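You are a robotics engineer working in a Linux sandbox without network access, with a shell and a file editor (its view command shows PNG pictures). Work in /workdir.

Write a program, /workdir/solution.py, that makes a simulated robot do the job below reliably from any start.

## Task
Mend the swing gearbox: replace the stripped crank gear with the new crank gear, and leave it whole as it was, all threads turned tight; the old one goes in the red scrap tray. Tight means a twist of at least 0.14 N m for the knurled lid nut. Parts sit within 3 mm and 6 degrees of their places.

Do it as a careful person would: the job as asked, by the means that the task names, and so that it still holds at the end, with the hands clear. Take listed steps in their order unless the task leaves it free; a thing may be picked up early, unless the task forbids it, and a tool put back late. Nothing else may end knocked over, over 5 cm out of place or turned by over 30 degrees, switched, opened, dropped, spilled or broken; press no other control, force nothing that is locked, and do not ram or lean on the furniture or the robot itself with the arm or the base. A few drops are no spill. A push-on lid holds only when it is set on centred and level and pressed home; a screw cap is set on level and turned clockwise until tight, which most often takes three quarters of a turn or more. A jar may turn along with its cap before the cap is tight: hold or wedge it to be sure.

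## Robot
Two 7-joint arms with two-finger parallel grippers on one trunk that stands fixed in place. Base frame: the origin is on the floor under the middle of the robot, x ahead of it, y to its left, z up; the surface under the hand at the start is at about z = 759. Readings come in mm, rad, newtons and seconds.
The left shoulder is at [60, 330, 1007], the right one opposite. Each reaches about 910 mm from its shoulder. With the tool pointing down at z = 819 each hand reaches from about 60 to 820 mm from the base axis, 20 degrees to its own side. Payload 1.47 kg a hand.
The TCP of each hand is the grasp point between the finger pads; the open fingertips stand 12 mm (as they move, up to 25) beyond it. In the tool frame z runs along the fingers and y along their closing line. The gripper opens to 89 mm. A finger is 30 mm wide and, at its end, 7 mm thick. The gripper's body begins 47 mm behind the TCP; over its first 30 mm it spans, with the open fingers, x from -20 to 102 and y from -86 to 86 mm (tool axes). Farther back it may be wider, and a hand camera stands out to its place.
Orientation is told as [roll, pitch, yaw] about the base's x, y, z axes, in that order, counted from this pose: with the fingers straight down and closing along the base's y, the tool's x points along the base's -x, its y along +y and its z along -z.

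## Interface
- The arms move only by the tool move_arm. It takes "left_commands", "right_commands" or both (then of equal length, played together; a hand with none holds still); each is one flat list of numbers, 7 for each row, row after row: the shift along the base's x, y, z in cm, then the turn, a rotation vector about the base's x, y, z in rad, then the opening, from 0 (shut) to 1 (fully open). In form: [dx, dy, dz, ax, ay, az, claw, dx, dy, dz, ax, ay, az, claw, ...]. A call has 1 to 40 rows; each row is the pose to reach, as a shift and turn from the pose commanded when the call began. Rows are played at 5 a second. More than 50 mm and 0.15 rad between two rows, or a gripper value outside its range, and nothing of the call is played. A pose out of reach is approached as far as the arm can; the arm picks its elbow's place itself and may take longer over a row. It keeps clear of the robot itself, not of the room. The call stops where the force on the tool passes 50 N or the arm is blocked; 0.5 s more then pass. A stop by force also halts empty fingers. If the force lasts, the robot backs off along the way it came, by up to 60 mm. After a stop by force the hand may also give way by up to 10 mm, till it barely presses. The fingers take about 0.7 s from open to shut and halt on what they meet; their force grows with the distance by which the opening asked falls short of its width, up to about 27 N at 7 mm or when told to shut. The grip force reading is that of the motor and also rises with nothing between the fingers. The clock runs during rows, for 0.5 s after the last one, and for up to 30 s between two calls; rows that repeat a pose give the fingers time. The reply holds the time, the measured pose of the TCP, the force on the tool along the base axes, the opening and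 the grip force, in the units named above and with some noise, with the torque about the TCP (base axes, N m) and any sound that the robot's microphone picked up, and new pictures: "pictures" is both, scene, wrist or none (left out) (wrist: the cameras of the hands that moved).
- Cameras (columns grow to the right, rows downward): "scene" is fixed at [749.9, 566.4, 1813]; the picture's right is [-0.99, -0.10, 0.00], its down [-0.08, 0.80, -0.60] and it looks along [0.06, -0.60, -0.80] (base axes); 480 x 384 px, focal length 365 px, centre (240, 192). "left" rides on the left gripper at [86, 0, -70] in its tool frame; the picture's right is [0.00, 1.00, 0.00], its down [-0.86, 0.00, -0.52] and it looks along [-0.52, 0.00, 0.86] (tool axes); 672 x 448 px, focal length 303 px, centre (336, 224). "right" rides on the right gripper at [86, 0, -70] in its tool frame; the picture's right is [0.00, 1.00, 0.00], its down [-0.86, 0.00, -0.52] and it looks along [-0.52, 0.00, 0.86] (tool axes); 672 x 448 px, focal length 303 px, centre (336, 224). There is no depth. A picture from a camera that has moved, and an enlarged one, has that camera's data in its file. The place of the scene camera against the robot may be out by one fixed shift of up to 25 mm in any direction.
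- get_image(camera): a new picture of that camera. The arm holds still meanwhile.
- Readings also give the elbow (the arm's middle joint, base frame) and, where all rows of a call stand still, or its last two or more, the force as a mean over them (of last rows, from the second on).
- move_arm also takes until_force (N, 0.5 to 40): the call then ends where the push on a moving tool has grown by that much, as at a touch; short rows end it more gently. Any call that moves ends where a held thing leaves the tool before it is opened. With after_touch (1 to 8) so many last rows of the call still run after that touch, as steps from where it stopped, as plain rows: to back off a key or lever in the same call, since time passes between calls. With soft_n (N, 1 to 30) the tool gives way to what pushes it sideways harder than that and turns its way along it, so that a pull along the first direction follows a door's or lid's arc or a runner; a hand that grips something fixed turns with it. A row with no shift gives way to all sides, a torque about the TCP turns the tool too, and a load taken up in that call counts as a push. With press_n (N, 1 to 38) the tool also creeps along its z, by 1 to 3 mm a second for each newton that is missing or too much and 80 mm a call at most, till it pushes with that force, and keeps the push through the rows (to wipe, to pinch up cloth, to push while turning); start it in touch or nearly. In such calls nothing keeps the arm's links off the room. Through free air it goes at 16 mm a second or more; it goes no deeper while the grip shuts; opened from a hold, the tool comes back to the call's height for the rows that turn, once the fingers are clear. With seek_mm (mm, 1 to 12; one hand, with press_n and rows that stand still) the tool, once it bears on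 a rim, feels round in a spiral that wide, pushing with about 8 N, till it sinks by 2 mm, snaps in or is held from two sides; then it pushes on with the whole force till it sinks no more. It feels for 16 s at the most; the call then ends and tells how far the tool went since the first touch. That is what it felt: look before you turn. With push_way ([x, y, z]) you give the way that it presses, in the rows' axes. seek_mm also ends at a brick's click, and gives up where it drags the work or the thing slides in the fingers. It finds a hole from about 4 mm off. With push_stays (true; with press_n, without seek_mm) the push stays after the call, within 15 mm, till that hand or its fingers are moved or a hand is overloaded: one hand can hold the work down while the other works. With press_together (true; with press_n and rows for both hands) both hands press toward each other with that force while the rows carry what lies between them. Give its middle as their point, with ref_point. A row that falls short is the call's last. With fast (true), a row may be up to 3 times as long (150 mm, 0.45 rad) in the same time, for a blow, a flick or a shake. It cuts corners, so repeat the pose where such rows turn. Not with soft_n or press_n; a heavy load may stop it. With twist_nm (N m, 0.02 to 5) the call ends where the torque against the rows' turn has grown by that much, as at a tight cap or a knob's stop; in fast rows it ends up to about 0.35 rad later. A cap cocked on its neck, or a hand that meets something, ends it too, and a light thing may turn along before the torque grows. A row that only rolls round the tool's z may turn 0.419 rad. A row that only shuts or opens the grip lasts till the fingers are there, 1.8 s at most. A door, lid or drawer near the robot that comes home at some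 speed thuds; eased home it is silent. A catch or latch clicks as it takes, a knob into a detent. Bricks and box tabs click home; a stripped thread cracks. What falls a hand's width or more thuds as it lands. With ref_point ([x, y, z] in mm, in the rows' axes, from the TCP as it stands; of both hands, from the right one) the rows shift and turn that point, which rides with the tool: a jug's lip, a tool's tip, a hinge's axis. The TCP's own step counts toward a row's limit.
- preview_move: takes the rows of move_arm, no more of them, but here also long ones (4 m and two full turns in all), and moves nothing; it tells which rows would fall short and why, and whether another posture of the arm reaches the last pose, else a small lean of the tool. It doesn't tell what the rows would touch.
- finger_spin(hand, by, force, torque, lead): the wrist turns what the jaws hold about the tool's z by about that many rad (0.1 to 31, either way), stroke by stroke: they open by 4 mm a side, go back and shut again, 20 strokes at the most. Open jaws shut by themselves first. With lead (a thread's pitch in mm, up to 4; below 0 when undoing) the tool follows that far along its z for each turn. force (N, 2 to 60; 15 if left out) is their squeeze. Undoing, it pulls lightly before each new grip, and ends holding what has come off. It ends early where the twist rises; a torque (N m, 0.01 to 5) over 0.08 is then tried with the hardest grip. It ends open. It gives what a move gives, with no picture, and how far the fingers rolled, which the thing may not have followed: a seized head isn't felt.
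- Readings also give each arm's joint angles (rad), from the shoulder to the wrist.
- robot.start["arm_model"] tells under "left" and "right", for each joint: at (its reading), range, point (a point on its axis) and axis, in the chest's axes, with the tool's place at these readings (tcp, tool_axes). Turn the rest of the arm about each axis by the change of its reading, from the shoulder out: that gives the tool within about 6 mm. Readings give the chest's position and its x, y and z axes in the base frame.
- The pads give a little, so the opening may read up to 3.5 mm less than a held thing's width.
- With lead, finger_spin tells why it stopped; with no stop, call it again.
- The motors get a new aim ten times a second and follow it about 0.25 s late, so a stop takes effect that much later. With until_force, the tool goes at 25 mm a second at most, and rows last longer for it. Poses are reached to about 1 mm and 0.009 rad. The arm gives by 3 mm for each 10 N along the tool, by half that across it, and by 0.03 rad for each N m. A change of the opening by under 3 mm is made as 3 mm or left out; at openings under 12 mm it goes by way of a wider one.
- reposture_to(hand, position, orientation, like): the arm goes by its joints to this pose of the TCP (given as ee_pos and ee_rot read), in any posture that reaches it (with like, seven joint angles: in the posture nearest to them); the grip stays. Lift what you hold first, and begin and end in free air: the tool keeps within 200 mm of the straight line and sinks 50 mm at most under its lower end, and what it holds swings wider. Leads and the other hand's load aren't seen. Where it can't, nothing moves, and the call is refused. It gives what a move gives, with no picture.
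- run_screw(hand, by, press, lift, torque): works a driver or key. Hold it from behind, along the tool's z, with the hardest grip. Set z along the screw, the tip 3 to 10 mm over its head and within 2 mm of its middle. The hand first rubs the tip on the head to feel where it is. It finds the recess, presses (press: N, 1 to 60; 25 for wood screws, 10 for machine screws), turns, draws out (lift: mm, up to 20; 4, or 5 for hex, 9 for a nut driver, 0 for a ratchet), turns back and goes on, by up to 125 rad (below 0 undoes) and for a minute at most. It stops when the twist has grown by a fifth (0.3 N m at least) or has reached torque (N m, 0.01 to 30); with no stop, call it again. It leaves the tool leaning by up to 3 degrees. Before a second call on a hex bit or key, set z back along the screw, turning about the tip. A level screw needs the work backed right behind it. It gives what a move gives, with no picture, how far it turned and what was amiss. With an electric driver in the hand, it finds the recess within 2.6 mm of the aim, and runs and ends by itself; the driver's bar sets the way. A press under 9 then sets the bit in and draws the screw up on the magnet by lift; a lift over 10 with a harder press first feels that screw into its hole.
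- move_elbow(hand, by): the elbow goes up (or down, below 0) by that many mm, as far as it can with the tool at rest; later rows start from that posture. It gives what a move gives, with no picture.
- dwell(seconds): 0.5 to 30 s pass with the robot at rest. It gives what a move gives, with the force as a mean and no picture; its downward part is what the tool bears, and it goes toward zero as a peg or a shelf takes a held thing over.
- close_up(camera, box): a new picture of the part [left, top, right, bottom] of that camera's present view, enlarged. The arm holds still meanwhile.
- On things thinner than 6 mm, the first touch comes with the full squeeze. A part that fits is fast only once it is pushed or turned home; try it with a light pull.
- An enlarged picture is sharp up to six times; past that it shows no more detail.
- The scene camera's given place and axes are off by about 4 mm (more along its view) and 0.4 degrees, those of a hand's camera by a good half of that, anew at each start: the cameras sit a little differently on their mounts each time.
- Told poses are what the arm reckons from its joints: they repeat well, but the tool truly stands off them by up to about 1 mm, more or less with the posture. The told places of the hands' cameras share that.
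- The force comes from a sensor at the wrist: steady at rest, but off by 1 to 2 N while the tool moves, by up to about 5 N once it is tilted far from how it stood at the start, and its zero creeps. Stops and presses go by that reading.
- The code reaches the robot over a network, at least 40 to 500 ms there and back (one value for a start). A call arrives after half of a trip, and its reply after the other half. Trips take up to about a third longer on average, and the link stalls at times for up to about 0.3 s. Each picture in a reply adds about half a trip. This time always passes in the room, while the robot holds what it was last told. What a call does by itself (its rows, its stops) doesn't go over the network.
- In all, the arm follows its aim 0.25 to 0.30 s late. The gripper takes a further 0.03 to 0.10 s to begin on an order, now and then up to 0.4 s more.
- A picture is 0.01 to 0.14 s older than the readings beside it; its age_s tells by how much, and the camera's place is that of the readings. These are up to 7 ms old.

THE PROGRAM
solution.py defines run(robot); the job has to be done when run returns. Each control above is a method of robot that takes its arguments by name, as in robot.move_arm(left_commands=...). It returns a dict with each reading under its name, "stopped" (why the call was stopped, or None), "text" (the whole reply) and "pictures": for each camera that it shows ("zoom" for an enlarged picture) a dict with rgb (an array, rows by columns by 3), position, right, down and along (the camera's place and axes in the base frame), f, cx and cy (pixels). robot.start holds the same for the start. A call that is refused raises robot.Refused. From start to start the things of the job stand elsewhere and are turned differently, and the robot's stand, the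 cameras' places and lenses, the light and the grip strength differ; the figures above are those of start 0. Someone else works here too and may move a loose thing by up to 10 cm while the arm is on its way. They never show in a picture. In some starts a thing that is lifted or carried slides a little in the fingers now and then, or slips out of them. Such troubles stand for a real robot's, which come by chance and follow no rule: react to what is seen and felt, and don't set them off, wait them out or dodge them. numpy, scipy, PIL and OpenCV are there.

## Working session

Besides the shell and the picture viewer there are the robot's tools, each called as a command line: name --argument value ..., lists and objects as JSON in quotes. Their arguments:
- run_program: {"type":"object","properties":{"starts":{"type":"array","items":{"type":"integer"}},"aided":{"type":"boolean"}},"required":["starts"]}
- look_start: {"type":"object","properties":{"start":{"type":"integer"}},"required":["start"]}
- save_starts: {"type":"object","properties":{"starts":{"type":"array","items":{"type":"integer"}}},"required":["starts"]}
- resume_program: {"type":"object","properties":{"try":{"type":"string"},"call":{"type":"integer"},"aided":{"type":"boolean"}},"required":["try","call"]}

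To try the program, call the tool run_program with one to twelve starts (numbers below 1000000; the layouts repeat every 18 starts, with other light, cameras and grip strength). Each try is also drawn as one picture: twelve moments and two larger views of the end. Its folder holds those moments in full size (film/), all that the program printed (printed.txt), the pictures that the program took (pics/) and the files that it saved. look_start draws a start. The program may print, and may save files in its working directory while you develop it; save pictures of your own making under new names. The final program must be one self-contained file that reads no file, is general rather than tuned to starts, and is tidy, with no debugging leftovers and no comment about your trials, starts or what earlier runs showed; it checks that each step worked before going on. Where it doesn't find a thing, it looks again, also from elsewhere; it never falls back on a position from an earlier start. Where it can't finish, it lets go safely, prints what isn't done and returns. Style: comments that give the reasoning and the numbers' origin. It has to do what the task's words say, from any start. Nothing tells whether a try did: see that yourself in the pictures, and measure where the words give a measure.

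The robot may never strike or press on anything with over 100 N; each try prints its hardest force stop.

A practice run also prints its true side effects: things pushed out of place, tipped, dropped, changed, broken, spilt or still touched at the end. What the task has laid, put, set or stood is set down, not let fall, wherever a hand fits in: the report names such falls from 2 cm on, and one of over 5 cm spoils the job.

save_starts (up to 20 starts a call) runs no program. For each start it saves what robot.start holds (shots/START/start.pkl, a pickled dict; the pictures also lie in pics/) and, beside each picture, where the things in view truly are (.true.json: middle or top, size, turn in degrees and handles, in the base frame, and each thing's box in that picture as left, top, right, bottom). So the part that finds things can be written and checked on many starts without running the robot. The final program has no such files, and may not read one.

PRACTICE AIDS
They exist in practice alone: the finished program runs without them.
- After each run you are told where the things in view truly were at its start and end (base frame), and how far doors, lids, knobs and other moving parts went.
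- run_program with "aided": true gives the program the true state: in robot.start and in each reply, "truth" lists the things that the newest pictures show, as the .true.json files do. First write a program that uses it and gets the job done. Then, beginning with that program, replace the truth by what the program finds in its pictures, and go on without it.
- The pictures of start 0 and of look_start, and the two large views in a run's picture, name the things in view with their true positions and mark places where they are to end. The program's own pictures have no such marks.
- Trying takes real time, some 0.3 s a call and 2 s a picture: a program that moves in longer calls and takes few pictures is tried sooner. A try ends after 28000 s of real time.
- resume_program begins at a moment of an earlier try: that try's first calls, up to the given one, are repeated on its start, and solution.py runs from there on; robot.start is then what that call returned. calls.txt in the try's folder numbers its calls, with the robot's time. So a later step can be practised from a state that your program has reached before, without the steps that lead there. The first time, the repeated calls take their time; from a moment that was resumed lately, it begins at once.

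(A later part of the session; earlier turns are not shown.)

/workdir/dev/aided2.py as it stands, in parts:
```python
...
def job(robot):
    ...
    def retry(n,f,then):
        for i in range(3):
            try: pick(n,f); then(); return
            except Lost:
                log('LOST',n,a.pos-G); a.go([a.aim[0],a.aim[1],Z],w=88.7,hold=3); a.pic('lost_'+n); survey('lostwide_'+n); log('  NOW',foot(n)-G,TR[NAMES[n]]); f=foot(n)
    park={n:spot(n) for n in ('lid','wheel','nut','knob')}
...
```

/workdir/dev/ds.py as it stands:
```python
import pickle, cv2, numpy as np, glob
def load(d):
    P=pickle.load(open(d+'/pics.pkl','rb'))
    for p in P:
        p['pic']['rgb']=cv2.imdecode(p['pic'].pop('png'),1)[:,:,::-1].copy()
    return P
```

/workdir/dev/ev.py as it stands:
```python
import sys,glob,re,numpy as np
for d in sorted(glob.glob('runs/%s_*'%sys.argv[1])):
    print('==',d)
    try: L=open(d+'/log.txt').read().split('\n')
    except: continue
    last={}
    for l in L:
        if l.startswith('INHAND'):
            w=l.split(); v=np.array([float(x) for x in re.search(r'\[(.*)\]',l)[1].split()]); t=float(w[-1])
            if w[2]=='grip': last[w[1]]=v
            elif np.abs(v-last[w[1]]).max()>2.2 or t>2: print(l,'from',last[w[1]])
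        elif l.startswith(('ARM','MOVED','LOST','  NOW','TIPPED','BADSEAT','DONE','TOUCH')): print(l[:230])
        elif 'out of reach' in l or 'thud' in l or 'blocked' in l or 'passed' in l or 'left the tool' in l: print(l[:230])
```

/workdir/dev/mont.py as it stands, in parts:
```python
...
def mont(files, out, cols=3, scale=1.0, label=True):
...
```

```bash
cd /workdir; python dev/ev.py 023
```

```text
== runs/023_start0
ARM left [[674, 643, 617, 527], [609, 638, 750, 583]] 0.0
TOUCH 24.399999999999977 [0.  0.1 0.4]
DONE
== runs/023_start1
ARM right [[737, 701, 689, 632], [572, 594, 704, 500]] -6.286185307179586
t 19.8 r [ 609.8 -142.   937.8] 0.934 [0.0, -0.002] F [ 0.1 -0.2  0.5] w 88.8  ['right hand out of reach, approached as far as the arm can: row 7 (row 7: joint 7 at its end (1 is at the shoul']
TOUCH 23.899999999999977 [ 0.  -0.6  0.8]
MOVED new [674.  16. 759.] [737. -33. 759.] {'name': 'new crank gear', 'centre': [737.0, -33.0, 772.0], 'size': [38.0, 38.0, 26.0], 'yaw': -145.0, 'tilt': 0, 'foot_top_z': [759.0, 785.0]}
t 304.1 r [701.2 -24.8 899.9] -3.142 [0.0, 0.002] F [0.5 0.1 0.2] w 88.8  ['right hand out of reach, approached as far as the arm can: row 3 (row 3: the arm is stretched']
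t 305.8 r [703.7 -25.7 893.9] -3.141 [0.0, 0.005] F [0.9 0.5 0.6] w 88.8  ['right hand out of reach, approached as far as the arm can: row 1 (row 1: the arm is stretched']
t 307.5 r [707.8 -28.7 881.8] -3.141 [-0.002, 0.005] F [ 0.8  0.5 -0.4] w 27.5  ['right hand out of reach, approached as far as the arm can: row 1 (row 1: the arm is stretched']
t 309.1 r [712.4 -30.3 859.9] -3.14 [-0.002, 0.005] F [0.1 1.  0.5] w 27.5  ['right hand out of reach, approached as far as the arm can: row 1 (row 1: the arm is stretched']
t 310.4 r [715.4 -31.6 849. ] -3.14 [-0.004, 0.007] F [0.8 0.3 0.5] w 27.5  ['right hand out of reach, approached as far as the arm can: row 1 (row 1: the arm is stretched']
t 314.0 r [714.1 -32.4 858.3] -3.141 [-0.003, 0.007] F [0.8 0.4 1. ] w 0.0  ['right hand out of reach, approached as far as the arm can: row 1 (row 1: the arm is stretched']
LOST new [104.1 109.6  99.3]
t 315.1 r [711.2 -33.2 866.7] -3.14 [-0.002, 0.005] F [ 0.8  0.3 -0.1] w 82.7  ['right hand out of reach, approached as far as the arm can: row 1 (row 1: the arm is stretched']
  NOW [127. 109.   0.] {'name': 'new crank gear', 'centre': [737.0, -33.0, 772.0], 'size': [38.0, 38.0, 26.0], 'yaw': -145.0, 'tilt': 0, 'foot_top_z': [759.0, 785.0]}
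t 326.4 r [714.6 -57.8 899.1] -2.876 [0.005, -0.002] F [0.5 0.1 0.1] w 88.8  ['right hand out of reach, approached as far as the arm can: row 10 (row 10: the arm is stretched']
t 327.4 r [716.7 -55.2 891.8] -2.874 [0.005, 0.004] F [0.3 0.4 0.3] w 88.8  ['right hand out of reach, approached as far as the arm can: row 1 (row 1: the arm is stretched']
t 329.4 r [718.  -53.2 885.7] -2.875 [0.0, 0.005] F [0.4 0.2 0.5] w 28.3  ['right hand out of reach, approached as far as the arm can: row 1 (row 1: the arm is stretched']
t 331.6 r [719.9 -49.5 866.2] -2.875 [0.002, 0.004] F [0.8 0.4 0.2] w 28.3  ['right hand out of reach, approached as far as the arm can: row 1 (row 1: the arm is stretched']
t 332.7 r [720.1 -48.9 857.2] -2.875 [0.002, 0.004] F [0.8 0.  0.1] w 28.3  ['right hand out of reach, approached as far as the arm can: row 1 (row 1: the arm is stretched']
t 336.9 r [719.3 -49.4 867.4] -2.875 [0.0, 0.004] F [0.7 0.  0.2] w 0.0  ['right hand out of reach, approached as far as the arm can: row 1 (row 1: the arm is stretched']
LOST new [109.3  92.6 108.4]
t 338.5 r [718.3 -49.5 877.1] -2.875 [-0.002, 0.005] F [0.3 0.3 0.4] w 88.8  ['right hand out of reach, approached as far as the arm can: row 1 (row 1: the arm is stretched']
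  NOW [127. 109.   0.] {'name': 'new crank gear', 'centre': [737.0, -33.0, 772.0], 'size': [38.0, 38.0, 26.0], 'yaw': -145.0, 'tilt': 0, 'foot_top_z': [759.0, 785.0]}
t 349.5 r [715.1 -58.  898.5] -2.887 [-0.002, -0.002] F [0.5 0.4 0.1] w 88.8  ['right hand out of reach, approached as far as the arm can: row 10 (row 10: the arm is stretched']
t 350.6 r [715.5 -56.8 895.8] -2.885 [-0.002, -0.002] F [ 0.8 -0.1  0.5] w 88.8  ['right hand out of reach, approached as far as the arm can: row 1 (row 1: the arm is stretched']
t 352.5 r [716.2 -54.7 890.7] -2.885 [-0.002, 0.0] F [ 0.3 -0.1  0.8] w 27.5  ['right hand out of reach, approached as far as the arm can: row 1 (row 1: the arm is stretched']
t 354.7 r [720.1 -50.8 871.3] -2.885 [-0.004, 0.005] F [0.4 0.1 0.7] w 27.5  ['right hand out of reach, approached as far as the arm can: row 1 (row 1: the arm is stretched']
t 356.0 r [721.5 -48.1 861.3] -2.885 [-0.003, 0.009] F [1.  0.3 0.6] w 27.5  ['right hand out of reach, approached as far as the arm can: row 1 (row 1: the arm is stretched']
t 359.5 r [719.3 -49.4 860.6] -2.885 [0.005, -0.002] F [1.  0.1 0.2] w 0.0  ['right hand out of reach, approached as far as the arm can: row 1 (row 1: the arm is stretched']
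LOST new [109.3  92.6 101.6]
t 361.2 r [717.5 -49.6 869.7] -2.885 [0.002, -0.002] F [0.6 0.2 0.5] w 88.8  ['right hand out of reach, approached as far as the arm can: row 1 (row 1: the arm is stretched']
  NOW [127. 109.   0.] {'name': 'new crank gear', 'centre': [737.0, -33.0, 772.0], 'size': [38.0, 38.0, 26.0], 'yaw': -145.0, 'tilt': 0, 'foot_top_z': [759.0, 785.0]}
DONE
== runs/023_start3
ARM left [[630, 592, 588, 518], [497, 527, 681, 588]] 0.0
TOUCH 24.299999999999955 [ 0.5 -0.1  0.4]
DONE
== runs/023_start4
ARM right [[737, 701, 628, 588], [572, 594, 513, 631]] -0.0019999999999999996
t 13.8 r [ 608.9 -140.6  937.5] 0.927 [-0.002, 0.0] F [ 0.2 -0.2 -0.1] w 88.8  ['right hand out of reach, approached as far as the arm can: row 7 (row 7: joint 7 at its end (1 is at the shoul']
TOUCH 23.700000000000045 [ 0.  -0.3  0.2]
DONE
== runs/023_start6
ARM left [[674, 643, 553, 574], [609, 638, 571, 722]] 0.0
TOUCH 24.200000000000045 [-0.2  0.1  0.3]
MOVED late wheel [671.  59. 759.] [729.  -2. 759.]
t 338.0 l [701.5  26.3 898.4] 4.415 [0.0, 0.0] F [-0.7 -0.3  0.3] w 89.0  ['left hand out of reach, approached as far as the arm can: row 3 (row 3: the arm is stretched']
t 339.0 l [702.3  25.7 896.2] 4.417 [0.002, 0.0] F [-0.7 -0.1  0.6] w 89.0  ['left hand out of reach, approached as far as the arm can: row 1 (row 1: the arm is stretched']
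t 340.4 l [701.8  24.3 892.9] 4.417 [0.0, 0.0] F [-0.8 -0.1  0.8] w 28.5  ['left hand out of reach, approached as far as the arm can: row 1 (row 1: the arm is stretched']
t 341.8 l [703.   22.1 882.8] 4.415 [0.003, 0.0] F [-0.4 -0.1  0.6] w 28.5  ['left hand out of reach, approached as far as the arm can: row 1 (row 1: the arm is stretched']
t 342.8 l [705.4  20.1 873. ] 4.415 [0.003, 0.0] F [-0.6 -0.2  0.4] w 28.5  ['left hand out of reach, approached as far as the arm can: row 1 (row 1: the arm is stretched']
t 345.9 l [703.8  20.5 880.3] 4.415 [0.003, -0.001] F [-1.  -0.6  0.6] w 0.0  ['left hand out of reach, approached as far as the arm can: row 1 (row 1: the arm is stretched']
LOST wheel [ 93.8  62.5 121.3]
t 347.4 l [702.4  21.4 889.9] 4.415 [0.003, -0.001] F [-0.7 -0.2  0.7] w 89.0  ['left hand out of reach, approached as far as the arm can: row 1 (row 1: the arm is stretched']
  NOW [119.  40.   0.] {'name': 'worm wheel', 'centre': [729.0, -2.0, 772.0], 'size': [30.0, 30.0, 26.0], 'yaw': -90.0, 'tilt': 0, 'foot_top_z': [759.0, 785.0]}
t 356.3 l [678.8 -17.1 899. ] 4.105 [0.0, -0.003] F [-0.6 -0.3  0.4] w 89.0  ['left hand out of reach, approached as far as the arm can: row 5 (row 5: the arm is stretched']
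t 357.3 l [679.8 -16.7 897.2] 4.107 [0.002, -0.002] F [-0.7 -0.2  0.4] w 89.0  ['left hand out of reach, approached as far as the arm can: row 1 (row 1: the arm is stretched']
t 359.2 l [683.9 -13.8 888.8] 4.107 [0.002, -0.002] F [-0.7 -0.2  0.6] w 27.5  ['left hand out of reach, approached as far as the arm can: row 1 (row 1: the arm is stretched']
t 360.4 l [687.7 -11.5 879.4] 4.107 [0.003, -0.002] F [-0.4 -0.2  0.7] w 27.5  ['left hand out of reach, approached as far as the arm can: row 1 (row 1: the arm is stretched']
t 361.6 l [691.   -9.4 868.4] 4.107 [0.002, -0.002] F [-0.5 -0.5  0.5] w 27.5  ['left hand out of reach, approached as far as the arm can: row 1 (row 1: the arm is stretched']
t 364.7 l [689.7  -8.1 879.7] 4.105 [0.003, -0.002] F [-0.6 -0.4  0.6] w 0.0  ['left hand out of reach, approached as far as the arm can: row 1 (row 1: the arm is stretched']
LOST wheel [ 79.7  33.9 120.7]
t 365.6 l [688.   -7.9 888. ] 4.105 [0.003, 0.005] F [-0.4 -0.8 -0.1] w 88.3  ['left hand out of reach, approached as far as the arm can: row 1 (row 1: the arm is stretched']
  NOW [119.  40.   0.] {'name': 'worm wheel', 'centre': [729.0, -2.0, 772.0], 'size': [30.0, 30.0, 26.0], 'yaw': -90.0, 'tilt': 0, 'foot_top_z': [759.0, 785.0]}
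t 374.4 l [679.4 -16.9 899.1] 4.14 [0.002, -0.002] F [-0.4 -0.3  0.2] w 89.0  ['left hand out of reach, approached as far as the arm can: row 5 (row 5: the arm is stretched']
t 375.5 l [680.4 -16.8 897.9] 4.142 [0.004, -0.002] F [-0.5 -0.3  0.8] w 89.0  ['left hand out of reach, approached as far as the arm can: row 1 (row 1: the arm is stretched']
t 377.3 l [682.1 -15.3 893.7] 4.142 [0.002, -0.002] F [-0.5 -0.2  0.5] w 27.5  ['left hand out of reach, approached as far as the arm can: row 1 (row 1: the arm is stretched']
t 378.8 l [686.2 -13.2 883.1] 4.142 [0.005, -0.002] F [-0.3 -0.4  0.5] w 27.5  ['left hand out of reach, approached as far as the arm can: row 1 (row 1: the arm is stretched']
t 379.7 l [689.9 -10.6 874. ] 4.142 [0.008, 0.0] F [-0.2 -0.6  0.3] w 27.5  ['left hand out of reach, approached as far as the arm can: row 1 (row 1: the arm is stretched']
t 382.9 l [688.9 -10.3 874.1] 4.141 [0.002, 0.002] F [-0.5 -0.4  0.6] w 0.0  ['left hand out of reach, approached as far as the arm can: row 1 (row 1: the arm is stretched']
LOST wheel [ 78.9  31.7 115.1]
t 384.6 l [686.5  -9.5 885.5] 4.141 [0.004, 0.002] F [-0.7 -0.3  0.5] w 89.0  ['left hand out of reach, approached as far as the arm can: row 1 (row 1: the arm is stretched']
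  NOW [119.  40.   0.] {'name': 'worm wheel', 'centre': [729.0, -2.0, 772.0], 'size': [30.0, 30.0, 26.0], 'yaw': -90.0, 'tilt': 0, 'foot_top_z': [759.0, 785.0]}
DONE
== runs/023_start7
ARM left [[666, 631, 617, 530], [543, 570, 716, 572]] 0.0
TOUCH 24.200000000000045 [-0.2 -0.2  0.2]
INHAND lid carry [ 0.8 -0.7 -2.6] tilt 0 from [0.2 1.  0.4]
INHAND lid down [-0.1 -0.3 -2.5] tilt 0 from [0.2 1.  0.4]
MOVED late new [633. 100. 759.] [663. 141. 759.]
t 362.1 l [449.3 -91.8 899.1] 0.006 [0.002, -0.002] F [-0.3  0.  -0.3] w 0.0  ['stopped in row 3 (left hand): the held thing left the tool']
LOST lid [-110.7    0.2  140.1]
  NOW [-108.    4.    0.] {'name': 'gearbox lid', 'centre': [452.0, -88.0, 767.0], 'size': [96.0, 56.0, 16.0], 'yaw': 14.0, 'tilt': 0, 'foot_top_z': [759.0, 775.0]}
DONE
```

```bash
cd /workdir && grep -n -B7 -A8 "LOST" runs/023_start7/log.txt | cut -c1-200; tail -22 runs/023_start7/log.txt | cut -c1-260; grep SPOT runs/023_start*/log.txt; grep -h -B5 "SEAT wheel" runs/023_start*/log.txt | cut -c1-250
```

```text
164-t 355.0 l [450.3 -92.  899. ] 0.0 [0.0, -0.004] F [ 0.  -0.1 -0.1] w 88.8  
165-t 356.2 l [450.2 -92.  839.9] 0.0 [0.0, -0.003] F [-0.1 -0.4  0.2] w 88.8  
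166-t 357.5 l [449.4 -92.3 819.6] 0.0 [0.0, -0.003] F [-0.2 -0.3 -0.1] w 72.9  
167-t 358.6 l [449.3 -92.3 784.6] 0.0 [0.0, -0.003] F [ 0.1 -0.2  0.3] w 72.9  
168-t 360.6 l [449.3 -92.  784.9] 0.0 [0.0, -0.002] F [ 0.2 -0.4  0. ] w 56.1  
169-INHAND lid grip [-0.3 -1.   0.1] tilt 0
170-t 362.1 l [449.3 -91.8 899.1] 0.006 [0.002, -0.002] F [-0.3  0.  -0.3] w 0.0  ['stopped in row 3 (left hand): the held thing left the tool']
171:LOST lid [-110.7    0.2  140.1]
172-t 363.5 l [449.6 -92.  899.2] 0.006 [0.004, 0.0] F [-0.2  0.   0.1] w 88.8  
173-t 367.6 l [505.3 -31.8 973.8] 2.359 [0.0, 0.002] F [ 0.2 -0.3  0.1] w 88.8  
174-t 372.0 l [ 559.7   27.5 1049.2] 4.712 [0.003, 0.002] F [-0.1 -0.3  0. ] w 88.8  
175-t 373.9 l [ 530.6 -104.8 1049.1] 4.712 [0.003, 0.003] F [ 0.  -0.1  0.2] w 88.8  
176-  NOW [-108.    4.    0.] {'name': 'gearbox lid', 'centre': [452.0, -88.0, 767.0], 'size': [96.0, 56.0, 16.0], 'yaw': 14.0, 'tilt': 0, 'foot_top_z': [759.0, 775.0]}
177-t 375.4 l [ 531.4 -105.3  900.2] 4.712 [0.003, 0.003] F [-0.1 -0.4  0.2] w 88.8  
178-t 379.2 l [491.7 -96.7 899.1] 2.478 [-0.004, 0.004] F [ 0.2  0.  -0.1] w 88.8  
179-t 383.2 l [452.6 -88.5 898.7] 0.244 [-0.004, -0.002] F [-0.1  0.   0.1] w 88.8  
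t 551.9 l [559.3 -54.9 898.9] 4.712 [0.002, 0.002] F [ 0.2 -0.5  0.3] w 88.5  
t 552.8 l [559.3 -54.9 899. ] 4.712 [0.002, 0.002] F [ 0.  -0.4  0.1] w 88.5  
t 555.9 l [689.4  78.2 898.9] 3.142 [0.0, 0.0] F [ 0.2 -0.5  0.4] w 88.5  
t 557.1 l [689.5  77.8 848.9] 3.142 [0.0, 0.0] F [ 0.1 -0.4  0.1] w 88.5  
t 558.3 l [690.8  77.1 828.8] 3.142 [0.0, 0.0] F [ 0.2 -0.6  0.3] w 39.6  
t 559.6 l [691.1  76.9 793.8] 3.142 [0.0, 0.002] F [ 0.2 -0.3  0.1] w 39.6  
t 561.6 l [691.2  76.9 793.9] 3.142 [0.0, 0.002] F [ 0.1 -0.2  0.1] w 21.9  
INHAND knob grip [ 0.2 -0.1  0.1] tilt 0
t 562.8 l [690.6  77.4 898.6] 3.142 [0.0, 0.0] F [-0.2 -0.4  0. ] w 21.9  
t 565.9 l [ 558.3 -112.9  898.7] 4.712 [0.0, 0.0] F [ 0.1 -0.6  0.3] w 21.9  
INHAND knob carry [1.1 0.7 0.3] tilt 0
t 566.9 l [ 557.2 -112.1  884.4] 4.712 [0.0, 0.0] F [ 0.2 -0.5 -0.1] w 21.9  
INHAND knob over [0.9 0.8 0.6] tilt 0
t 568.0 l [ 557.5 -112.   884.6] 4.712 [0.0, 0.0] F [ 0.1 -0.5  0. ] w 21.9  
t 569.7 l [ 557.5 -112.1  878.2] 4.709 [0.0, 0.0] F [-0.1 -0.3  0.5] w 21.9 {'until_force': 3} ['stopped in row 6 (left hand): the force on the tool changed by as much as was asked']
t 572.7 l [ 557.2 -111.7  869.2] 4.71 [0.005, -0.005] F [-0.1  0.2  1.9] w 21.9 {'press_n': 15, 'seek_mm': 3} ['the left tool went since the first touch: [-0.3, 0.1, -9.0]', 'stopped in row 3 (left hand): it sank and bears again, or is held from two sides']
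INHAND knob seated [2.3  0.81 0.8 ] tilt 0
SEAT knob [ 0. -1.  2.]
t 574.0 l [ 557.2 -111.8  869.2] 4.71 [0.005, -0.005] F [ 0.1 -0.3  0.2] w 39.9  
t 575.6 l [ 557.1 -112.   898.2] 4.71 [0.001, -0.003] F [-0.1 -0.4  0.1] w 39.9  
t 576.8 l [ 557.  -112.   898.1] 4.712 [0.001, -0.003] F [ 0.  -0.4  0.1] w 88.8  
DONE
runs/023_start0/log.txt:SPOT lid 40 -110 -4.71238898038469
runs/023_start0/log.txt:SPOT wheel -100 0 0.0
runs/023_start0/log.txt:SPOT nut -100 70 0.0
runs/023_start0/log.txt:SPOT knob -170 -30 -0.7853981633974483
runs/023_start1/log.txt:SPOT lid -150 -30 0.0
runs/023_start1/log.txt:SPOT wheel 0 100 -1.5707963267948966
runs/023_start1/log.txt:SPOT nut -100 70 0.0
runs/023_start1/log.txt:SPOT knob 70 100 -1.5707963267948966
runs/023_start3/log.txt:SPOT lid -80 -120 0.0
runs/023_start3/log.txt:SPOT wheel -10 100 -1.5707963267948966
runs/023_start3/log.txt:SPOT nut -100 90 0.0
runs/023_start3/log.txt:SPOT knob 20 -80 -4.71238898038469
runs/023_start4/log.txt:SPOT lid 80 130 -1.5707963267948966
runs/023_start4/log.txt:SPOT wheel -100 0 0.0
runs/023_start4/log.txt:SPOT nut -100 70 0.0
runs/023_start4/log.txt:SPOT knob -30 100 -1.5707963267948966
runs/023_start6/log.txt:SPOT lid 30 -110 -4.71238898038469
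runs/023_start6/log.txt:SPOT wheel -100 60 0.0
runs/023_start6/log.txt:SPOT nut -120 -80 0.0
runs/023_start6/log.txt:SPOT knob -160 100 0.7853981633974483
runs/023_start7/log.txt:SPOT lid 0 -110 -4.71238898038469
runs/023_start7/log.txt:SPOT wheel -100 40 0.0
runs/023_start7/log.txt:SPOT nut -100 110 0.0
runs/023_start7/log.txt:SPOT knob -170 130 -1.5707963267948966
t 324.1 l [607.8 -62.9 892.6] 4.712 [0.002, 0.002] F [0.7 0.4 0.3] w 13.3  
INHAND wheel over [ 0.1  0.2 -0.1] tilt 1
t 325.3 l [607.8 -62.8 892.5] 4.712 [0.002, 0.002] F [0.7 0.4 0.2] w 13.3  
t 331.5 l [607.8 -62.9 841.3] 4.712 [0.002, 0.002] F [0.9 0.1 1.2] w 13.3 {'until_force': 3} ['stopped in row 27 (left hand): the force on the tool changed by as much as was asked']
INHAND wheel seated [0.1 0.2 0.2] tilt 1
SEAT wheel [0. 0. 0.]
--
t 392.8 r [ 607.9 -163.9  891.8] -1.571 [0.002, 0.001] F [ 0.3  0.  -0.2] w 12.8  
t 394.0 r [ 607.9 -163.9  891.8] -1.571 [0.002, 0.001] F [ 0.3  0.1 -0.3] w 12.8  
t 395.8 r [ 608.2 -164.   885.9] -1.576 [0.002, 0.001] F [0.3 0.2 0.1] w 12.8 {'until_force': 3} ['stopped in row 5 (right hand): the force on the tool changed by as much as was asked']
t 404.2 r [ 607.3 -164.5  841.7] -1.576 [0.016, 0.003] F [1.3 1.  0.4] w 12.8 {'press_n': 6, 'seek_mm': 3} ['the right tool went since the first touch: [-0.8, -0.2, 0.1]', 'stopped in row 3 (right hand): it sank and bears again, or is held from two s
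INHAND wheel seated [-1.5   0.69 -0.2 ] tilt 1
SEAT wheel [0. 0. 0.]
--
t 312.0 l [ 507.3 -112.2  892. ] 4.712 [0.002, 0.002] F [0.4 0.2 0.4] w 12.9  
INHAND wheel over [ 0.8  0.7 -0.5] tilt 1
t 313.2 l [ 507.8 -112.1  893.4] 4.712 [0.002, 0.002] F [ 0.5 -0.3  0.2] w 12.9  
t 319.4 l [ 507.9 -112.4  842. ] 4.716 [0.002, 0.002] F [0.4 0.  0.5] w 12.9 {'until_force': 3} ['stopped in row 27 (left hand): the force on the tool changed by as much as was asked']
INHAND wheel seated [ 0.6  0.1 -0.5] tilt 1
SEAT wheel [0. 0. 0.]
--
t 305.2 r [ 608.3 -163.4  893.4] -1.571 [0.0, -0.004] F [ 0.9  0.  -0.3] w 12.9  
INHAND wheel over [-0.4  0.7 -0.9] tilt 1
t 306.3 r [ 606.7 -163.4  893.2] -1.571 [0.0, -0.004] F [0.8 0.2 0.1] w 12.9  
t 312.5 r [ 607.5 -163.3  842.6] -1.574 [0.0, -0.004] F [ 0.8 -0.2  1. ] w 12.9 {'until_force': 3} ['stopped in row 27 (right hand): the force on the tool changed by as much as was asked']
INHAND wheel seated [-0.3  0.5 -1.1] tilt 1
SEAT wheel [0. 0. 0.]
--
t 333.8 l [ 555.8 -112.6  893.9] 4.712 [0.0, 0.0] F [ 0.1 -0.3 -0.1] w 12.9  
t 334.8 l [ 557.3 -113.4  893.2] 4.712 [0.0, 0.0] F [-0.2 -0.2 -0.2] w 12.9  
t 336.4 l [ 557.4 -113.4  886.3] 4.719 [0.0, 0.002] F [0.  0.  0.4] w 12.9 {'until_force': 3} ['stopped in row 5 (left hand): the force on the tool changed by as much as was asked']
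t 341.7 l [ 557.2 -112.9  841.5] 4.715 [0.0, 0.0] F [ 0.  -0.4  0.7] w 12.9 {'press_n': 6, 'seek_mm': 3} ['the left tool went since the first touch: [-0.3, 0.2, -44.6]', 'stopped in row 3 (left hand): it sank and bears again, or is held from two side
INHAND wheel seated [0.1 0.8 0. ] tilt 0
SEAT wheel [0. 0. 0.]
```

```bash
cd /workdir && sed -i "s/elif 'out of reach' in l or 'thud'/elif 'thud'/; s/'ARM',//; s/,'TOUCH'//" dev/ev.py && for s in 0 3 4 7; do grep -B2 "INHAND wheel grip" runs/023_start$s/log.txt | tail -2 | head -1 | cut -c1-60;  grep -B1 "INHAND wheel down" runs/023_start$s/log.txt | head -1| cut -c1-60; done
```

```text
t 319.4 l [609.4  59.  801.2] 4.889 [0.004, 0.0] F [1.1 0.2 
t 255.8 l [609.5  59.2 801.9] 4.71 [0.0, 0.0] F [1.  0.6 0.9
t 306.5 l [611.  -82.  801.7] 3.196 [-0.002, 0.0] F [ 0.6 -0
t 240.6 l [610.1 -81.5 802.4] 3.143 [0.003, -0.003] F [0.7 0
t 300.0 r [609.8 -42.5 802.3] -1.659 [-0.001, -0.002] F [ 1.
t 241.2 r [609.9 -41.3 801.1] -1.574 [0.002, -0.002] F [ 0.6
t 328.0 l [601.    8.7 801.6] 4.738 [0.0, 0.0] F [0.3 0.  0.
t 256.3 l [600.1   9.4 801.6] 4.711 [0.002, 0.0] F [0.  0.1 
```

run_program --starts '[8,9,10,11,12,13,14,15,16,17,23,20]' --aided true

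```text
start 8: the program ran to its end; ended at 529 s after 241 calls; force stops 0; side effects: none; picture: runs/024_start8/film.png
truly, at the start (base frame, mm): new crank gear middle [699.0, 95.0, 772.0], turned -138.0 degrees; gearbox lid middle [610.0, -42.0, 823.0], turned -90.0 degrees; knurled lid nut middle [610.0, -5.0, 841.0], turned -90.0 degrees; swing knob middle [608.0, -63.0, 847.0], turned -90.0 degrees; swing scrap top [586.0, 112.0, 763.0], turned 53.0 degrees; red scrap tray middle [586.0, 112.0, 771.0], turned 53.0 degrees
truly, at the end (base frame, mm): worm wheel middle [608.0, -63.0, 812.0], turned -91.0 degrees; gearbox lid middle [610.0, -42.0, 823.0], turned -90.0 degrees; knurled lid nut middle [610.0, -5.0, 841.0], turned -121.0 degrees; swing knob middle [608.0, -63.0, 847.0], turned -81.0 degrees; stripped crank gear middle [587.0, 112.0, 776.0], turned -90.0 degrees; swing scrap top [586.0, 112.0, 763.0], turned 53.0 degrees; red scrap tray middle [586.0, 112.0, 771.0], turned 53.0 degrees; bare end shield middle [980.0, -50.0, 771.0], turned -90.0 degrees; bare end shield middle [980.0, 60.0, 771.0], turned -70.0 degrees; press ram middle [1015.0, -215.0, 923.0], slid to -0.0 (shut 0.0, open 44.0); new ball bearing middle [970.0, 150.0, 762.0], turned -90.0 degrees
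truly, parts that move: press ram slides from 0 (shut) to 44 (open) mm: -0 at the start, -0 to -0 on the way, -0 at the end

start 9: the program ran to its end; ended at 547 s after 260 calls; force stops 0; side effects: none; picture: runs/024_start9/film.png
truly, at the start (base frame, mm): new crank gear middle [589.0, 42.0, 772.0], turned 131.0 degrees; gearbox lid middle [660.0, -92.0, 823.0], turned -90.0 degrees; knurled lid nut middle [660.0, -55.0, 841.0], turned -90.0 degrees; swing knob middle [658.0, -113.0, 847.0], turned -90.0 degrees; swing scrap top [563.0, -89.0, 763.0], turned 180.0 degrees; red scrap tray middle [563.0, -89.0, 771.0], turned 180.0 degrees
truly, at the end (base frame, mm): new crank gear middle [658.0, -86.0, 812.0], turned 87.0 degrees; gearbox lid middle [660.0, -92.0, 823.0], turned -90.0 degrees; knurled lid nut middle [660.0, -55.0, 841.0], turned 62.0 degrees; swing knob middle [658.0, -113.0, 847.0], turned 91.0 degrees; stripped crank gear middle [563.0, -89.0, 776.0], turned 0.0 degrees; swing scrap top [563.0, -89.0, 763.0], turned 180.0 degrees; red scrap tray middle [563.0, -89.0, 771.0], turned 180.0 degrees; bare end shield middle [1030.0, -100.0, 771.0], turned -90.0 degrees; bare end shield middle [1030.0, 10.0, 771.0], turned -70.0 degrees; press ram middle [1065.0, -265.0, 923.0], slid to -0.0 (shut 0.0, open 44.0); new ball bearing middle [1020.0, 100.0, 762.0], turned -90.0 degrees
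truly, parts that move: press ram slides from 0 (shut) to 44 (open) mm: -0 at the start, -0 to -0 on the way, -0 at the end

start 10: the program ran to its end; ended at 556 s after 237 calls; force stops 0; side effects: none; picture: runs/024_start10/film.png
truly, at the start (base frame, mm): new crank gear middle [493.0, 117.0, 772.0], turned 38.0 degrees; gearbox lid middle [567.0, -58.0, 823.0], turned -45.0 degrees; knurled lid nut middle [541.0, -32.0, 841.0], turned -45.0 degrees; swing knob middle [581.0, -74.0, 847.0], turned -45.0 degrees; swing scrap top [422.0, -20.0, 763.0], turned -92.0 degrees; red scrap tray middle [422.0, -20.0, 771.0], turned -92.0 degrees
truly, at the end (base frame, mm): new crank gear middle [561.0, -55.0, 812.0], turned 38.0 degrees; gearbox lid middle [567.0, -57.0, 823.0], turned -45.0 degrees; knurled lid nut middle [541.0, -32.0, 841.0], turned -73.0 degrees; swing knob middle [581.0, -74.0, 847.0], turned -45.0 degrees; stripped crank gear middle [422.0, -19.0, 776.0], turned -45.0 degrees; swing scrap top [422.0, -20.0, 763.0], turned -92.0 degrees; red scrap tray middle [422.0, -20.0, 771.0], turned -92.0 degrees; sponge middle [495.0, 566.0, 916.0]; bare end shield middle [834.0, 198.0, 771.0], turned -45.0 degrees; bare end shield middle [756.0, 276.0, 771.0], turned -25.0 degrees; nail brush middle [580.0, 637.0, 917.0], turned -53.0 degrees; press ram middle [976.0, 106.0, 923.0], slid to -0.0 (shut 0.0, open 44.0); new ball bearing middle [686.0, 333.0, 762.0], turned -45.0 degrees
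truly, parts that move: press ram slides from 0 (shut) to 44 (open) mm: -0 at the start, -0 to -0 on the way, -0 at the end; left front guard clip turns from 0 (shut) to 90 (open) degrees: 90 at the start, 90 to 90 on the way, 90 at the end

start 11: the program ran to its end; ended at 591 s after 231 calls; force stops 0; side effects: none; picture: runs/024_start11/film.png
truly, at the start (base frame, mm): new crank gear middle [516.0, 151.0, 772.0], turned 71.0 degrees; gearbox lid middle [560.0, -92.0, 823.0], turned -90.0 degrees; knurled lid nut middle [560.0, -55.0, 841.0], turned -90.0 degrees; swing knob middle [558.0, -113.0, 847.0], turned -90.0 degrees; swing scrap top [470.0, -16.0, 763.0], turned -102.0 degrees; red scrap tray middle [470.0, -16.0, 771.0], turned -102.0 degrees
truly, at the end (base frame, mm): new crank gear middle [558.0, -86.0, 812.0], turned 71.0 degrees; gearbox lid middle [560.0, -92.0, 823.0], turned -90.0 degrees; knurled lid nut middle [560.0, -55.0, 841.0], turned -119.0 degrees; swing knob middle [558.0, -113.0, 849.0], turned -89.0 degrees; stripped crank gear middle [470.0, -16.0, 776.0], turned -45.0 degrees; swing scrap top [470.0, -16.0, 763.0], turned -102.0 degrees; red scrap tray middle [470.0, -16.0, 771.0], turned -102.0 degrees; bare end shield middle [930.0, -100.0, 771.0], turned -90.0 degrees; bare end shield middle [930.0, 10.0, 771.0], turned -70.0 degrees; press ram middle [965.0, -265.0, 923.0], slid to -0.0 (shut 0.0, open 44.0); new ball bearing middle [920.0, 100.0, 762.0], turned -90.0 degrees
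truly, parts that move: press ram slides from 0 (shut) to 44 (open) mm: -0 at the start, -0 to -0 on the way, -0 at the end; press lever turns from 0 (shut) to 115 (open) degrees: -0 at the start, -0 to -0 on the way, -0 at the end

start 12: the program ran to its end; ended at 508 s after 234 calls; force stops 0; side effects: none; picture: runs/024_start12/film.png
truly, at the start (base frame, mm): new crank gear middle [649.0, 28.0, 772.0], turned -41.0 degrees; gearbox lid middle [610.0, -142.0, 823.0], turned -90.0 degrees; knurled lid nut middle [610.0, -105.0, 841.0], turned -90.0 degrees; swing knob middle [608.0, -163.0, 847.0], turned -90.0 degrees; swing scrap top [531.0, -23.0, 763.0], turned 49.0 degrees; red scrap tray middle [531.0, -23.0, 771.0], turned 49.0 degrees
truly, at the end (base frame, mm): new crank gear middle [608.0, -136.0, 812.0], turned -41.0 degrees; gearbox lid middle [610.0, -142.0, 823.0], turned -90.0 degrees; knurled lid nut middle [610.0, -105.0, 841.0], turned -120.0 degrees; swing knob middle [608.0, -163.0, 847.0], turned -90.0 degrees; stripped crank gear middle [531.0, -24.0, 776.0], turned -90.0 degrees; swing scrap top [531.0, -23.0, 763.0], turned 49.0 degrees; red scrap tray middle [531.0, -23.0, 771.0], turned 49.0 degrees; bare end shield middle [980.0, -150.0, 771.0], turned -90.0 degrees; bare end shield middle [980.0, -40.0, 771.0], turned -70.0 degrees; press ram middle [1015.0, -315.0, 923.0], slid to -0.0 (shut 0.0, open 44.0); new ball bearing middle [970.0, 50.0, 762.0], turned -90.0 degrees
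truly, parts that move: press ram slides from 0 (shut) to 44 (open) mm: -0 at the start, -0 to -0 on the way, -0 at the end; press lever turns from 0 (shut) to 115 (open) degrees: -0 at the start, -0 to -0 on the way, -0 at the end

start 13: the program ran to its end; ended at 591 s after 270 calls; force stops 0; side effects: none; picture: runs/024_start13/film.png
truly, at the start (base frame, mm): new crank gear middle [696.0, -96.0, 772.0], turned -96.0 degrees; gearbox lid middle [610.0, -92.0, 823.0], turned -90.0 degrees; knurled lid nut middle [610.0, -55.0, 841.0], turned -90.0 degrees; swing knob middle [608.0, -113.0, 847.0], turned -90.0 degrees; swing scrap top [538.0, 21.0, 763.0], turned 41.0 degrees; red scrap tray middle [538.0, 21.0, 771.0], turned 41.0 degrees
truly, at the end (base frame, mm): gearbox lid middle [610.0, -92.0, 823.0], turned -90.0 degrees; knurled lid nut middle [610.0, -55.0, 841.0], turned -121.0 degrees; swing knob middle [608.0, -113.0, 847.0], turned -90.0 degrees; stripped crank gear middle [539.0, 21.0, 776.0], turned -90.0 degrees; swing scrap top [538.0, 21.0, 763.0], turned 41.0 degrees; red scrap tray middle [538.0, 21.0, 771.0], turned 41.0 degrees; bare end shield middle [980.0, -100.0, 771.0], turned -90.0 degrees; bare end shield middle [980.0, 10.0, 771.0], turned -70.0 degrees; new ball bearing middle [970.0, 100.0, 762.0], turned -90.0 degrees
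truly, parts that move: press ram slides from 0 (shut) to 44 (open) mm: -0 at the start, -0 to -0 on the way, -0 at the end

start 14: the program ran to its end; ended at 620 s after 263 calls; force stops 0; side effects: none; picture: runs/024_start14/film.png
truly, at the start (base frame, mm): new crank gear middle [571.0, 67.0, 772.0], turned -12.0 degrees; gearbox lid middle [510.0, -92.0, 823.0], turned -90.0 degrees; knurled lid nut middle [510.0, -55.0, 841.0], turned -90.0 degrees; swing knob middle [508.0, -113.0, 847.0], turned -90.0 degrees; swing scrap top [461.0, 63.0, 763.0], turned -78.0 degrees; red scrap tray middle [461.0, 63.0, 771.0], turned -78.0 degrees
truly, at the end (base frame, mm): worm wheel middle [508.0, -113.0, 812.0], turned -89.0 degrees; gearbox lid middle [510.0, -92.0, 823.0], turned -90.0 degrees; knurled lid nut middle [510.0, -55.0, 841.0], turned -118.0 degrees; swing knob middle [508.0, -113.0, 847.0], turned -90.0 degrees; stripped crank gear middle [461.0, 63.0, 776.0], turned -90.0 degrees; swing scrap top [461.0, 63.0, 763.0], turned -78.0 degrees; red scrap tray middle [461.0, 63.0, 771.0], turned -78.0 degrees; bare end shield middle [880.0, -100.0, 771.0], turned -90.0 degrees; bare end shield middle [880.0, 10.0, 771.0], turned -70.0 degrees; press ram middle [915.0, -265.0, 923.0], slid to -0.0 (shut 0.0, open 44.0); new ball bearing middle [870.0, 100.0, 762.0], turned -90.0 degrees
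truly, parts that move: press ram slides from 0 (shut) to 44 (open) mm: -0 at the start, -0 to -0 on the way, -0 at the end; press lever turns from 0 (shut) to 115 (open) degrees: -0 at the start, -0 to -0 on the way, -0 at the end

start 15: the program ran to its end; ended at 520 s after 221 calls; force stops 0; side effects: none; picture: runs/024_start15/film.png
truly, at the start (base frame, mm): new crank gear middle [689.0, -8.0, 772.0], turned 33.0 degrees; gearbox lid middle [660.0, -92.0, 823.0], turned -90.0 degrees; knurled lid nut middle [660.0, -55.0, 841.0], turned -90.0 degrees; swing knob middle [658.0, -113.0, 847.0], turned -90.0 degrees; swing scrap top [568.0, 112.0, 763.0], turned -70.0 degrees; red scrap tray middle [568.0, 112.0, 771.0], turned -70.0 degrees
truly, at the end (base frame, mm): new crank gear middle [658.0, -86.0, 812.0], turned 35.0 degrees; gearbox lid middle [661.0, -92.0, 823.0], turned -90.0 degrees; knurled lid nut middle [660.0, -55.0, 841.0], turned -119.0 degrees; swing knob middle [526.0, 116.0, 773.0], turned 40.0 degrees; stripped crank gear middle [568.0, 112.0, 776.0], turned -90.0 degrees; swing scrap top [560.0, 112.0, 763.0], turned -71.0 degrees; red scrap tray middle [560.0, 112.0, 771.0], turned -71.0 degrees
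truly, parts that move: press ram slides from 0 (shut) to 44 (open) mm: -0 at the start, -0 to -0 on the way, -0 at the end

start 16: the program ran to its end; ended at 506 s after 233 calls; force stops 0; side effects: none; picture: runs/024_start16/film.png
truly, at the start (base frame, mm): new crank gear middle [413.0, -307.0, 772.0], turned -55.0 degrees; gearbox lid middle [510.0, -192.0, 823.0], turned -90.0 degrees; knurled lid nut middle [510.0, -155.0, 841.0], turned -90.0 degrees; swing knob middle [508.0, -213.0, 847.0], turned -90.0 degrees; swing scrap top [605.0, -58.0, 763.0], turned -26.0 degrees; red scrap tray middle [605.0, -58.0, 771.0], turned -26.0 degrees
truly, at the end (base frame, mm): new crank gear middle [508.0, -186.0, 812.0], turned 171.0 degrees; gearbox lid middle [510.0, -192.0, 823.0], turned -90.0 degrees; knurled lid nut middle [510.0, -155.0, 841.0], turned -116.0 degrees; swing knob middle [508.0, -213.0, 847.0], turned -90.0 degrees; stripped crank gear middle [604.0, -58.0, 776.0], turned -90.0 degrees; swing scrap top [605.0, -58.0, 763.0], turned -26.0 degrees; red scrap tray middle [605.0, -58.0, 771.0], turned -26.0 degrees; bare end shield middle [880.0, -200.0, 771.0], turned -90.0 degrees; bare end shield middle [880.0, -90.0, 771.0], turned -70.0 degrees; new ball bearing middle [870.0, 0.0, 762.0], turned -90.0 degrees
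truly, parts that move: press ram slides from 0 (shut) to 44 (open) mm: -0 at the start, -0 to -0 on the way, -0 at the end; press lever turns from 0 (shut) to 115 (open) degrees: -0 at the start, -0 to -0 on the way, -0 at the end; left front guard clip turns from 0 (shut) to 90 (open) degrees: 90 at the start, 90 to 90 on the way, 90 at the end

start 17: the program ran to its end; ended at 533 s after 238 calls; force stops 0; side effects: none; picture: runs/024_start17/film.png
truly, at the start (base frame, mm): new crank gear middle [472.0, -199.0, 772.0], turned -108.0 degrees; gearbox lid middle [560.0, -192.0, 823.0], turned -90.0 degrees; knurled lid nut middle [560.0, -155.0, 841.0], turned -90.0 degrees; swing knob middle [558.0, -213.0, 847.0], turned -90.0 degrees; swing scrap top [532.0, -52.0, 763.0], turned -83.0 degrees; red scrap tray middle [532.0, -52.0, 771.0], turned -83.0 degrees
truly, at the end (base frame, mm): new crank gear middle [558.0, -186.0, 812.0], turned -108.0 degrees; gearbox lid middle [560.0, -191.0, 823.0], turned -90.0 degrees; knurled lid nut middle [560.0, -155.0, 841.0], turned -117.0 degrees; swing knob middle [558.0, -213.0, 847.0], turned -90.0 degrees; stripped crank gear middle [533.0, -52.0, 776.0], turned -90.0 degrees; swing scrap top [532.0, -52.0, 763.0], turned -83.0 degrees; red scrap tray middle [532.0, -52.0, 771.0], turned -83.0 degrees; bare end shield middle [930.0, -200.0, 771.0], turned -90.0 degrees; bare end shield middle [930.0, -90.0, 771.0], turned -70.0 degrees; press ram middle [965.0, -365.0, 923.0], slid to -0.0 (shut 0.0, open 44.0); new ball bearing middle [920.0, 0.0, 762.0], turned -90.0 degrees
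truly, parts that move: press ram slides from 0 (shut) to 44 (open) mm: -0 at the start, -0 to -0 on the way, -0 at the end; press lever turns from 0 (shut) to 115 (open) degrees: -0 at the start, -0 to -0 on the way, -0 at the end

start 23: the program ran to its end; ended at 222 s after 80 calls; force stops 0; side effects: none; picture: runs/024_start23/film.png
truly, at the start (base frame, mm): new crank gear middle [468.0, 399.0, 772.0], turned 22.0 degrees; gearbox lid middle [567.0, 437.0, 823.0], turned -45.0 degrees; knurled lid nut middle [541.0, 463.0, 841.0], turned -45.0 degrees; swing knob middle [580.0, 421.0, 847.0], turned -45.0 degrees; swing scrap top [428.0, 561.0, 763.0], turned 173.0 degrees; red scrap tray middle [428.0, 561.0, 771.0], turned 173.0 degrees
truly, at the end (base frame, mm): new crank gear middle [468.0, 399.0, 772.0], turned 22.0 degrees; worm wheel middle [580.0, 421.0, 812.0], turned -45.0 degrees; gearbox lid middle [546.0, 434.0, 825.0], turned -49.0 degrees; knurled lid nut middle [446.0, 458.0, 769.0], turned -46.0 degrees; swing knob middle [532.0, 359.0, 773.0], turned 36.0 degrees; stripped crank gear middle [561.0, 440.0, 812.0], turned -45.0 degrees; swing scrap top [428.0, 561.0, 763.0], turned 173.0 degrees; red scrap tray middle [428.0, 561.0, 771.0], turned 173.0 degrees; bare end shield middle [834.0, 693.0, 771.0], turned -45.0 degrees; bare end shield middle [756.0, 771.0, 771.0], turned -25.0 degrees; new ball bearing middle [686.0, 828.0, 762.0], turned -45.0 degrees
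truly, parts that move: press ram slides from 0 (shut) to 44 (open) mm: -0 at the start, -0 to -0 on the way, -0 at the end; press lever turns from 0 (shut) to 115 (open) degrees: -0 at the start, -0 to -0 on the way, -0 at the end

start 20: the program ran to its end; ended at 208 s after 62 calls; force stops 0; side effects: none; picture: runs/024_start20/film.png
truly, at the start (base frame, mm): new crank gear middle [439.0, -19.0, 772.0], turned 96.0 degrees; gearbox lid middle [510.0, -42.0, 823.0], turned -90.0 degrees; knurled lid nut middle [510.0, -5.0, 841.0], turned -90.0 degrees; swing knob middle [508.0, -63.0, 847.0], turned -90.0 degrees; swing scrap top [484.0, 135.0, 763.0], turned -69.0 degrees; red scrap tray middle [484.0, 135.0, 771.0], turned -69.0 degrees
truly, at the end (base frame, mm): new crank gear middle [439.0, -19.0, 772.0], turned 96.0 degrees; gearbox lid middle [510.0, -42.0, 823.0], turned -90.0 degrees; knurled lid nut middle [578.0, 90.0, 770.0], turned 75.0 degrees; swing knob middle [430.0, -92.0, 773.0], turned 0.0 degrees; swing scrap top [484.0, 135.0, 763.0], turned -69.0 degrees; red scrap tray middle [484.0, 135.0, 771.0], turned -69.0 degrees; new ball bearing middle [870.0, 150.0, 762.0], turned -90.0 degrees; bare end shield middle [880.0, 60.0, 771.0], turned -70.0 degrees; new ball bearing middle [890.0, 185.0, 762.0], turned -90.0 degrees; bare end shield middle [880.0, -50.0, 771.0], turned -90.0 degrees
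truly, parts that move: press ram slides from 0 (shut) to 44 (open) mm: -0 at the start, -0 to -0 on the way, -0 at the end; press lever turns from 0 (shut) to 115 (open) degrees: -0 at the start, -0 to -0 on the way, -0 at the end
```

```bash
cd /workdir; python dev/ev.py 024 | sed "s/'name': //; s/'size'[^]]*], //; s/, 'foot_top.*//" | cut -c1-180
```

```text
== runs/024_start10
DONE
== runs/024_start11
DONE
== runs/024_start12
DONE
== runs/024_start13
MOVED wheel [660.   8. 759.] [732.  74. 759.] {'worm wheel', 'centre': [732.0, 74.0, 772.0], 'yaw': -90.0, 'tilt': 0
LOST wheel [ 64.1 121.4 139.5]
  NOW [122. 166.   0.] {'worm wheel', 'centre': [732.0, 74.0, 772.0], 'yaw': -90.0, 'tilt': 0
LOST wheel [ 77.2  95.8 139.4]
  NOW [122. 166.   0.] {'worm wheel', 'centre': [732.0, 74.0, 772.0], 'yaw': -90.0, 'tilt': 0
LOST wheel [ 76.5  95.5 138.8]
  NOW [122. 166.   0.] {'worm wheel', 'centre': [732.0, 74.0, 772.0], 'yaw': -90.0, 'tilt': 0
DONE
== runs/024_start14
t 204.6 l [ 429.8 -161.8  898.6] -0.002 [-0.002, -0.002] F [ 0.4 -0.4 -0.4] w 0.0  ['heard: thud', 'stopped in row 20 (left hand): the held thing left the tool']
LOST nut [-80.2 -69.8 139.6]
  NOW [-80. -71.   0.] {'knurled lid nut', 'centre': [430.0, -163.0, 769.0], 'yaw': 0.0, 'tilt': 0
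INHAND nut carry [ 0.1 -0.5 -2.9] tilt 0 from [ 0.3 -0.5  0.1]
INHAND nut over [ 0.  -0.4 -3.2] tilt 0 from [ 0.3 -0.5  0.1]
INHAND nut seated [ 0.53 -0.06 -2.2 ] tilt 0 from [ 0.3 -0.5  0.1]
DONE
== runs/024_start15
MOVED knob [540. 108. 759.] [526. 116. 759.] {'swing knob', 'centre': [526.0, 116.0, 773.0], 'yaw': 40.0, 'tilt': 75
TIPPED {'swing knob', 'centre': [526.0, 116.0, 773.0], 'yaw': 40.0, 'tilt': 75
== runs/024_start16
DONE
== runs/024_start17
DONE
== runs/024_start20
t 196.4 l [505.3  -1.9 899. ] 5.298 [0.0, 0.0] F [ 0.   0.6 -0.9] w 0.0  ['heard: thud', 'stopped in row 1 (left hand): the held thing left the tool']
LOST nut [ -4.7  40.1 140. ]
  NOW [ 68. 132.   1.] {'knurled lid nut', 'centre': [578.0, 90.0, 770.0], 'yaw': 75.0, 'tilt': 90
TIPPED {'knurled lid nut', 'centre': [578.0, 90.0, 770.0], 'yaw': 75.0, 'tilt': 90
== runs/024_start23
t 210.8 l [566.8 436.7 899.8] 5.503 [0.002, -0.002] F [-0.8  0.  -0.4] w 13.6  ['stopped in row 1 (left hand): the held thing left the tool']
t 211.7 l [573.8 442.7 899.5] 5.501 [0.002, -0.002] F [-0.5 -0.1 -0.1] w 0.0  ['stopped in row 1 (left hand): the held thing left the tool']
LOST lid [  6.8   5.7 140.5]
  NOW [-21.  -3.  58.] {'gearbox lid', 'centre': [546.0, 434.0, 825.0], 'yaw': -49.0, 'tilt': 41
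TIPPED {'gearbox lid', 'centre': [546.0, 434.0, 825.0], 'yaw': -49.0, 'tilt': 41
== runs/024_start8
DONE
== runs/024_start9
INHAND nut down [ 0.4 -0.   3.9] tilt 3 from [ 0.79  0.14 -0.2 ]
INHAND lid down [-0.1 -0.6  8. ] tilt 1 from [-0.5  0.7  0. ]
INHAND old carry [0.6 0.3 4.1] tilt 0 from [ 0.1 -0.  -0.4]
INHAND old down [0.6 0.6 3.5] tilt 0 from [ 0.1 -0.  -0.4]
MOVED lid [540. 108. 759.] [544. 112. 794.] {'gearbox lid', 'centre': [544.0, 112.0, 802.0], 'yaw': 90.0, 'tilt': 0
MOVED nut [540. 108. 759.] [546. 112. 787.] {'knurled lid nut', 'centre': [546.0, 112.0, 797.0], 'yaw': 91.0, 'tilt': 0
MOVED knob [540. 108. 759.] [546. 112. 759.] {'swing knob', 'centre': [546.0, 112.0, 773.0], 'yaw': 91.0, 'tilt': 0
DONE
```

```bash
cd /workdir && cat > /tmp/m.py <<'E'
import sys; sys.path.insert(0,'dev')
from ds import *; from mont import mont
ims=[]
for d in sorted(glob.glob('runs/02[34]_*')):
    P=load(d)
    W=[p for p in P if p['tag'].startswith(('wide','lostwide'))]
    p=W[0] if d[-2:] not in('23',) else W[1]
    im=p['pic']['rgb'][:,:,::-1].copy(); cv2.putText(im,d[5:]+p['tag'],(4,20),0,0.7,(0,0,255),2); ims.append(im)
mont(ims,'v/a.png',4,0.75)
E
python /tmp/m.py
```

```text
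(no output)
```

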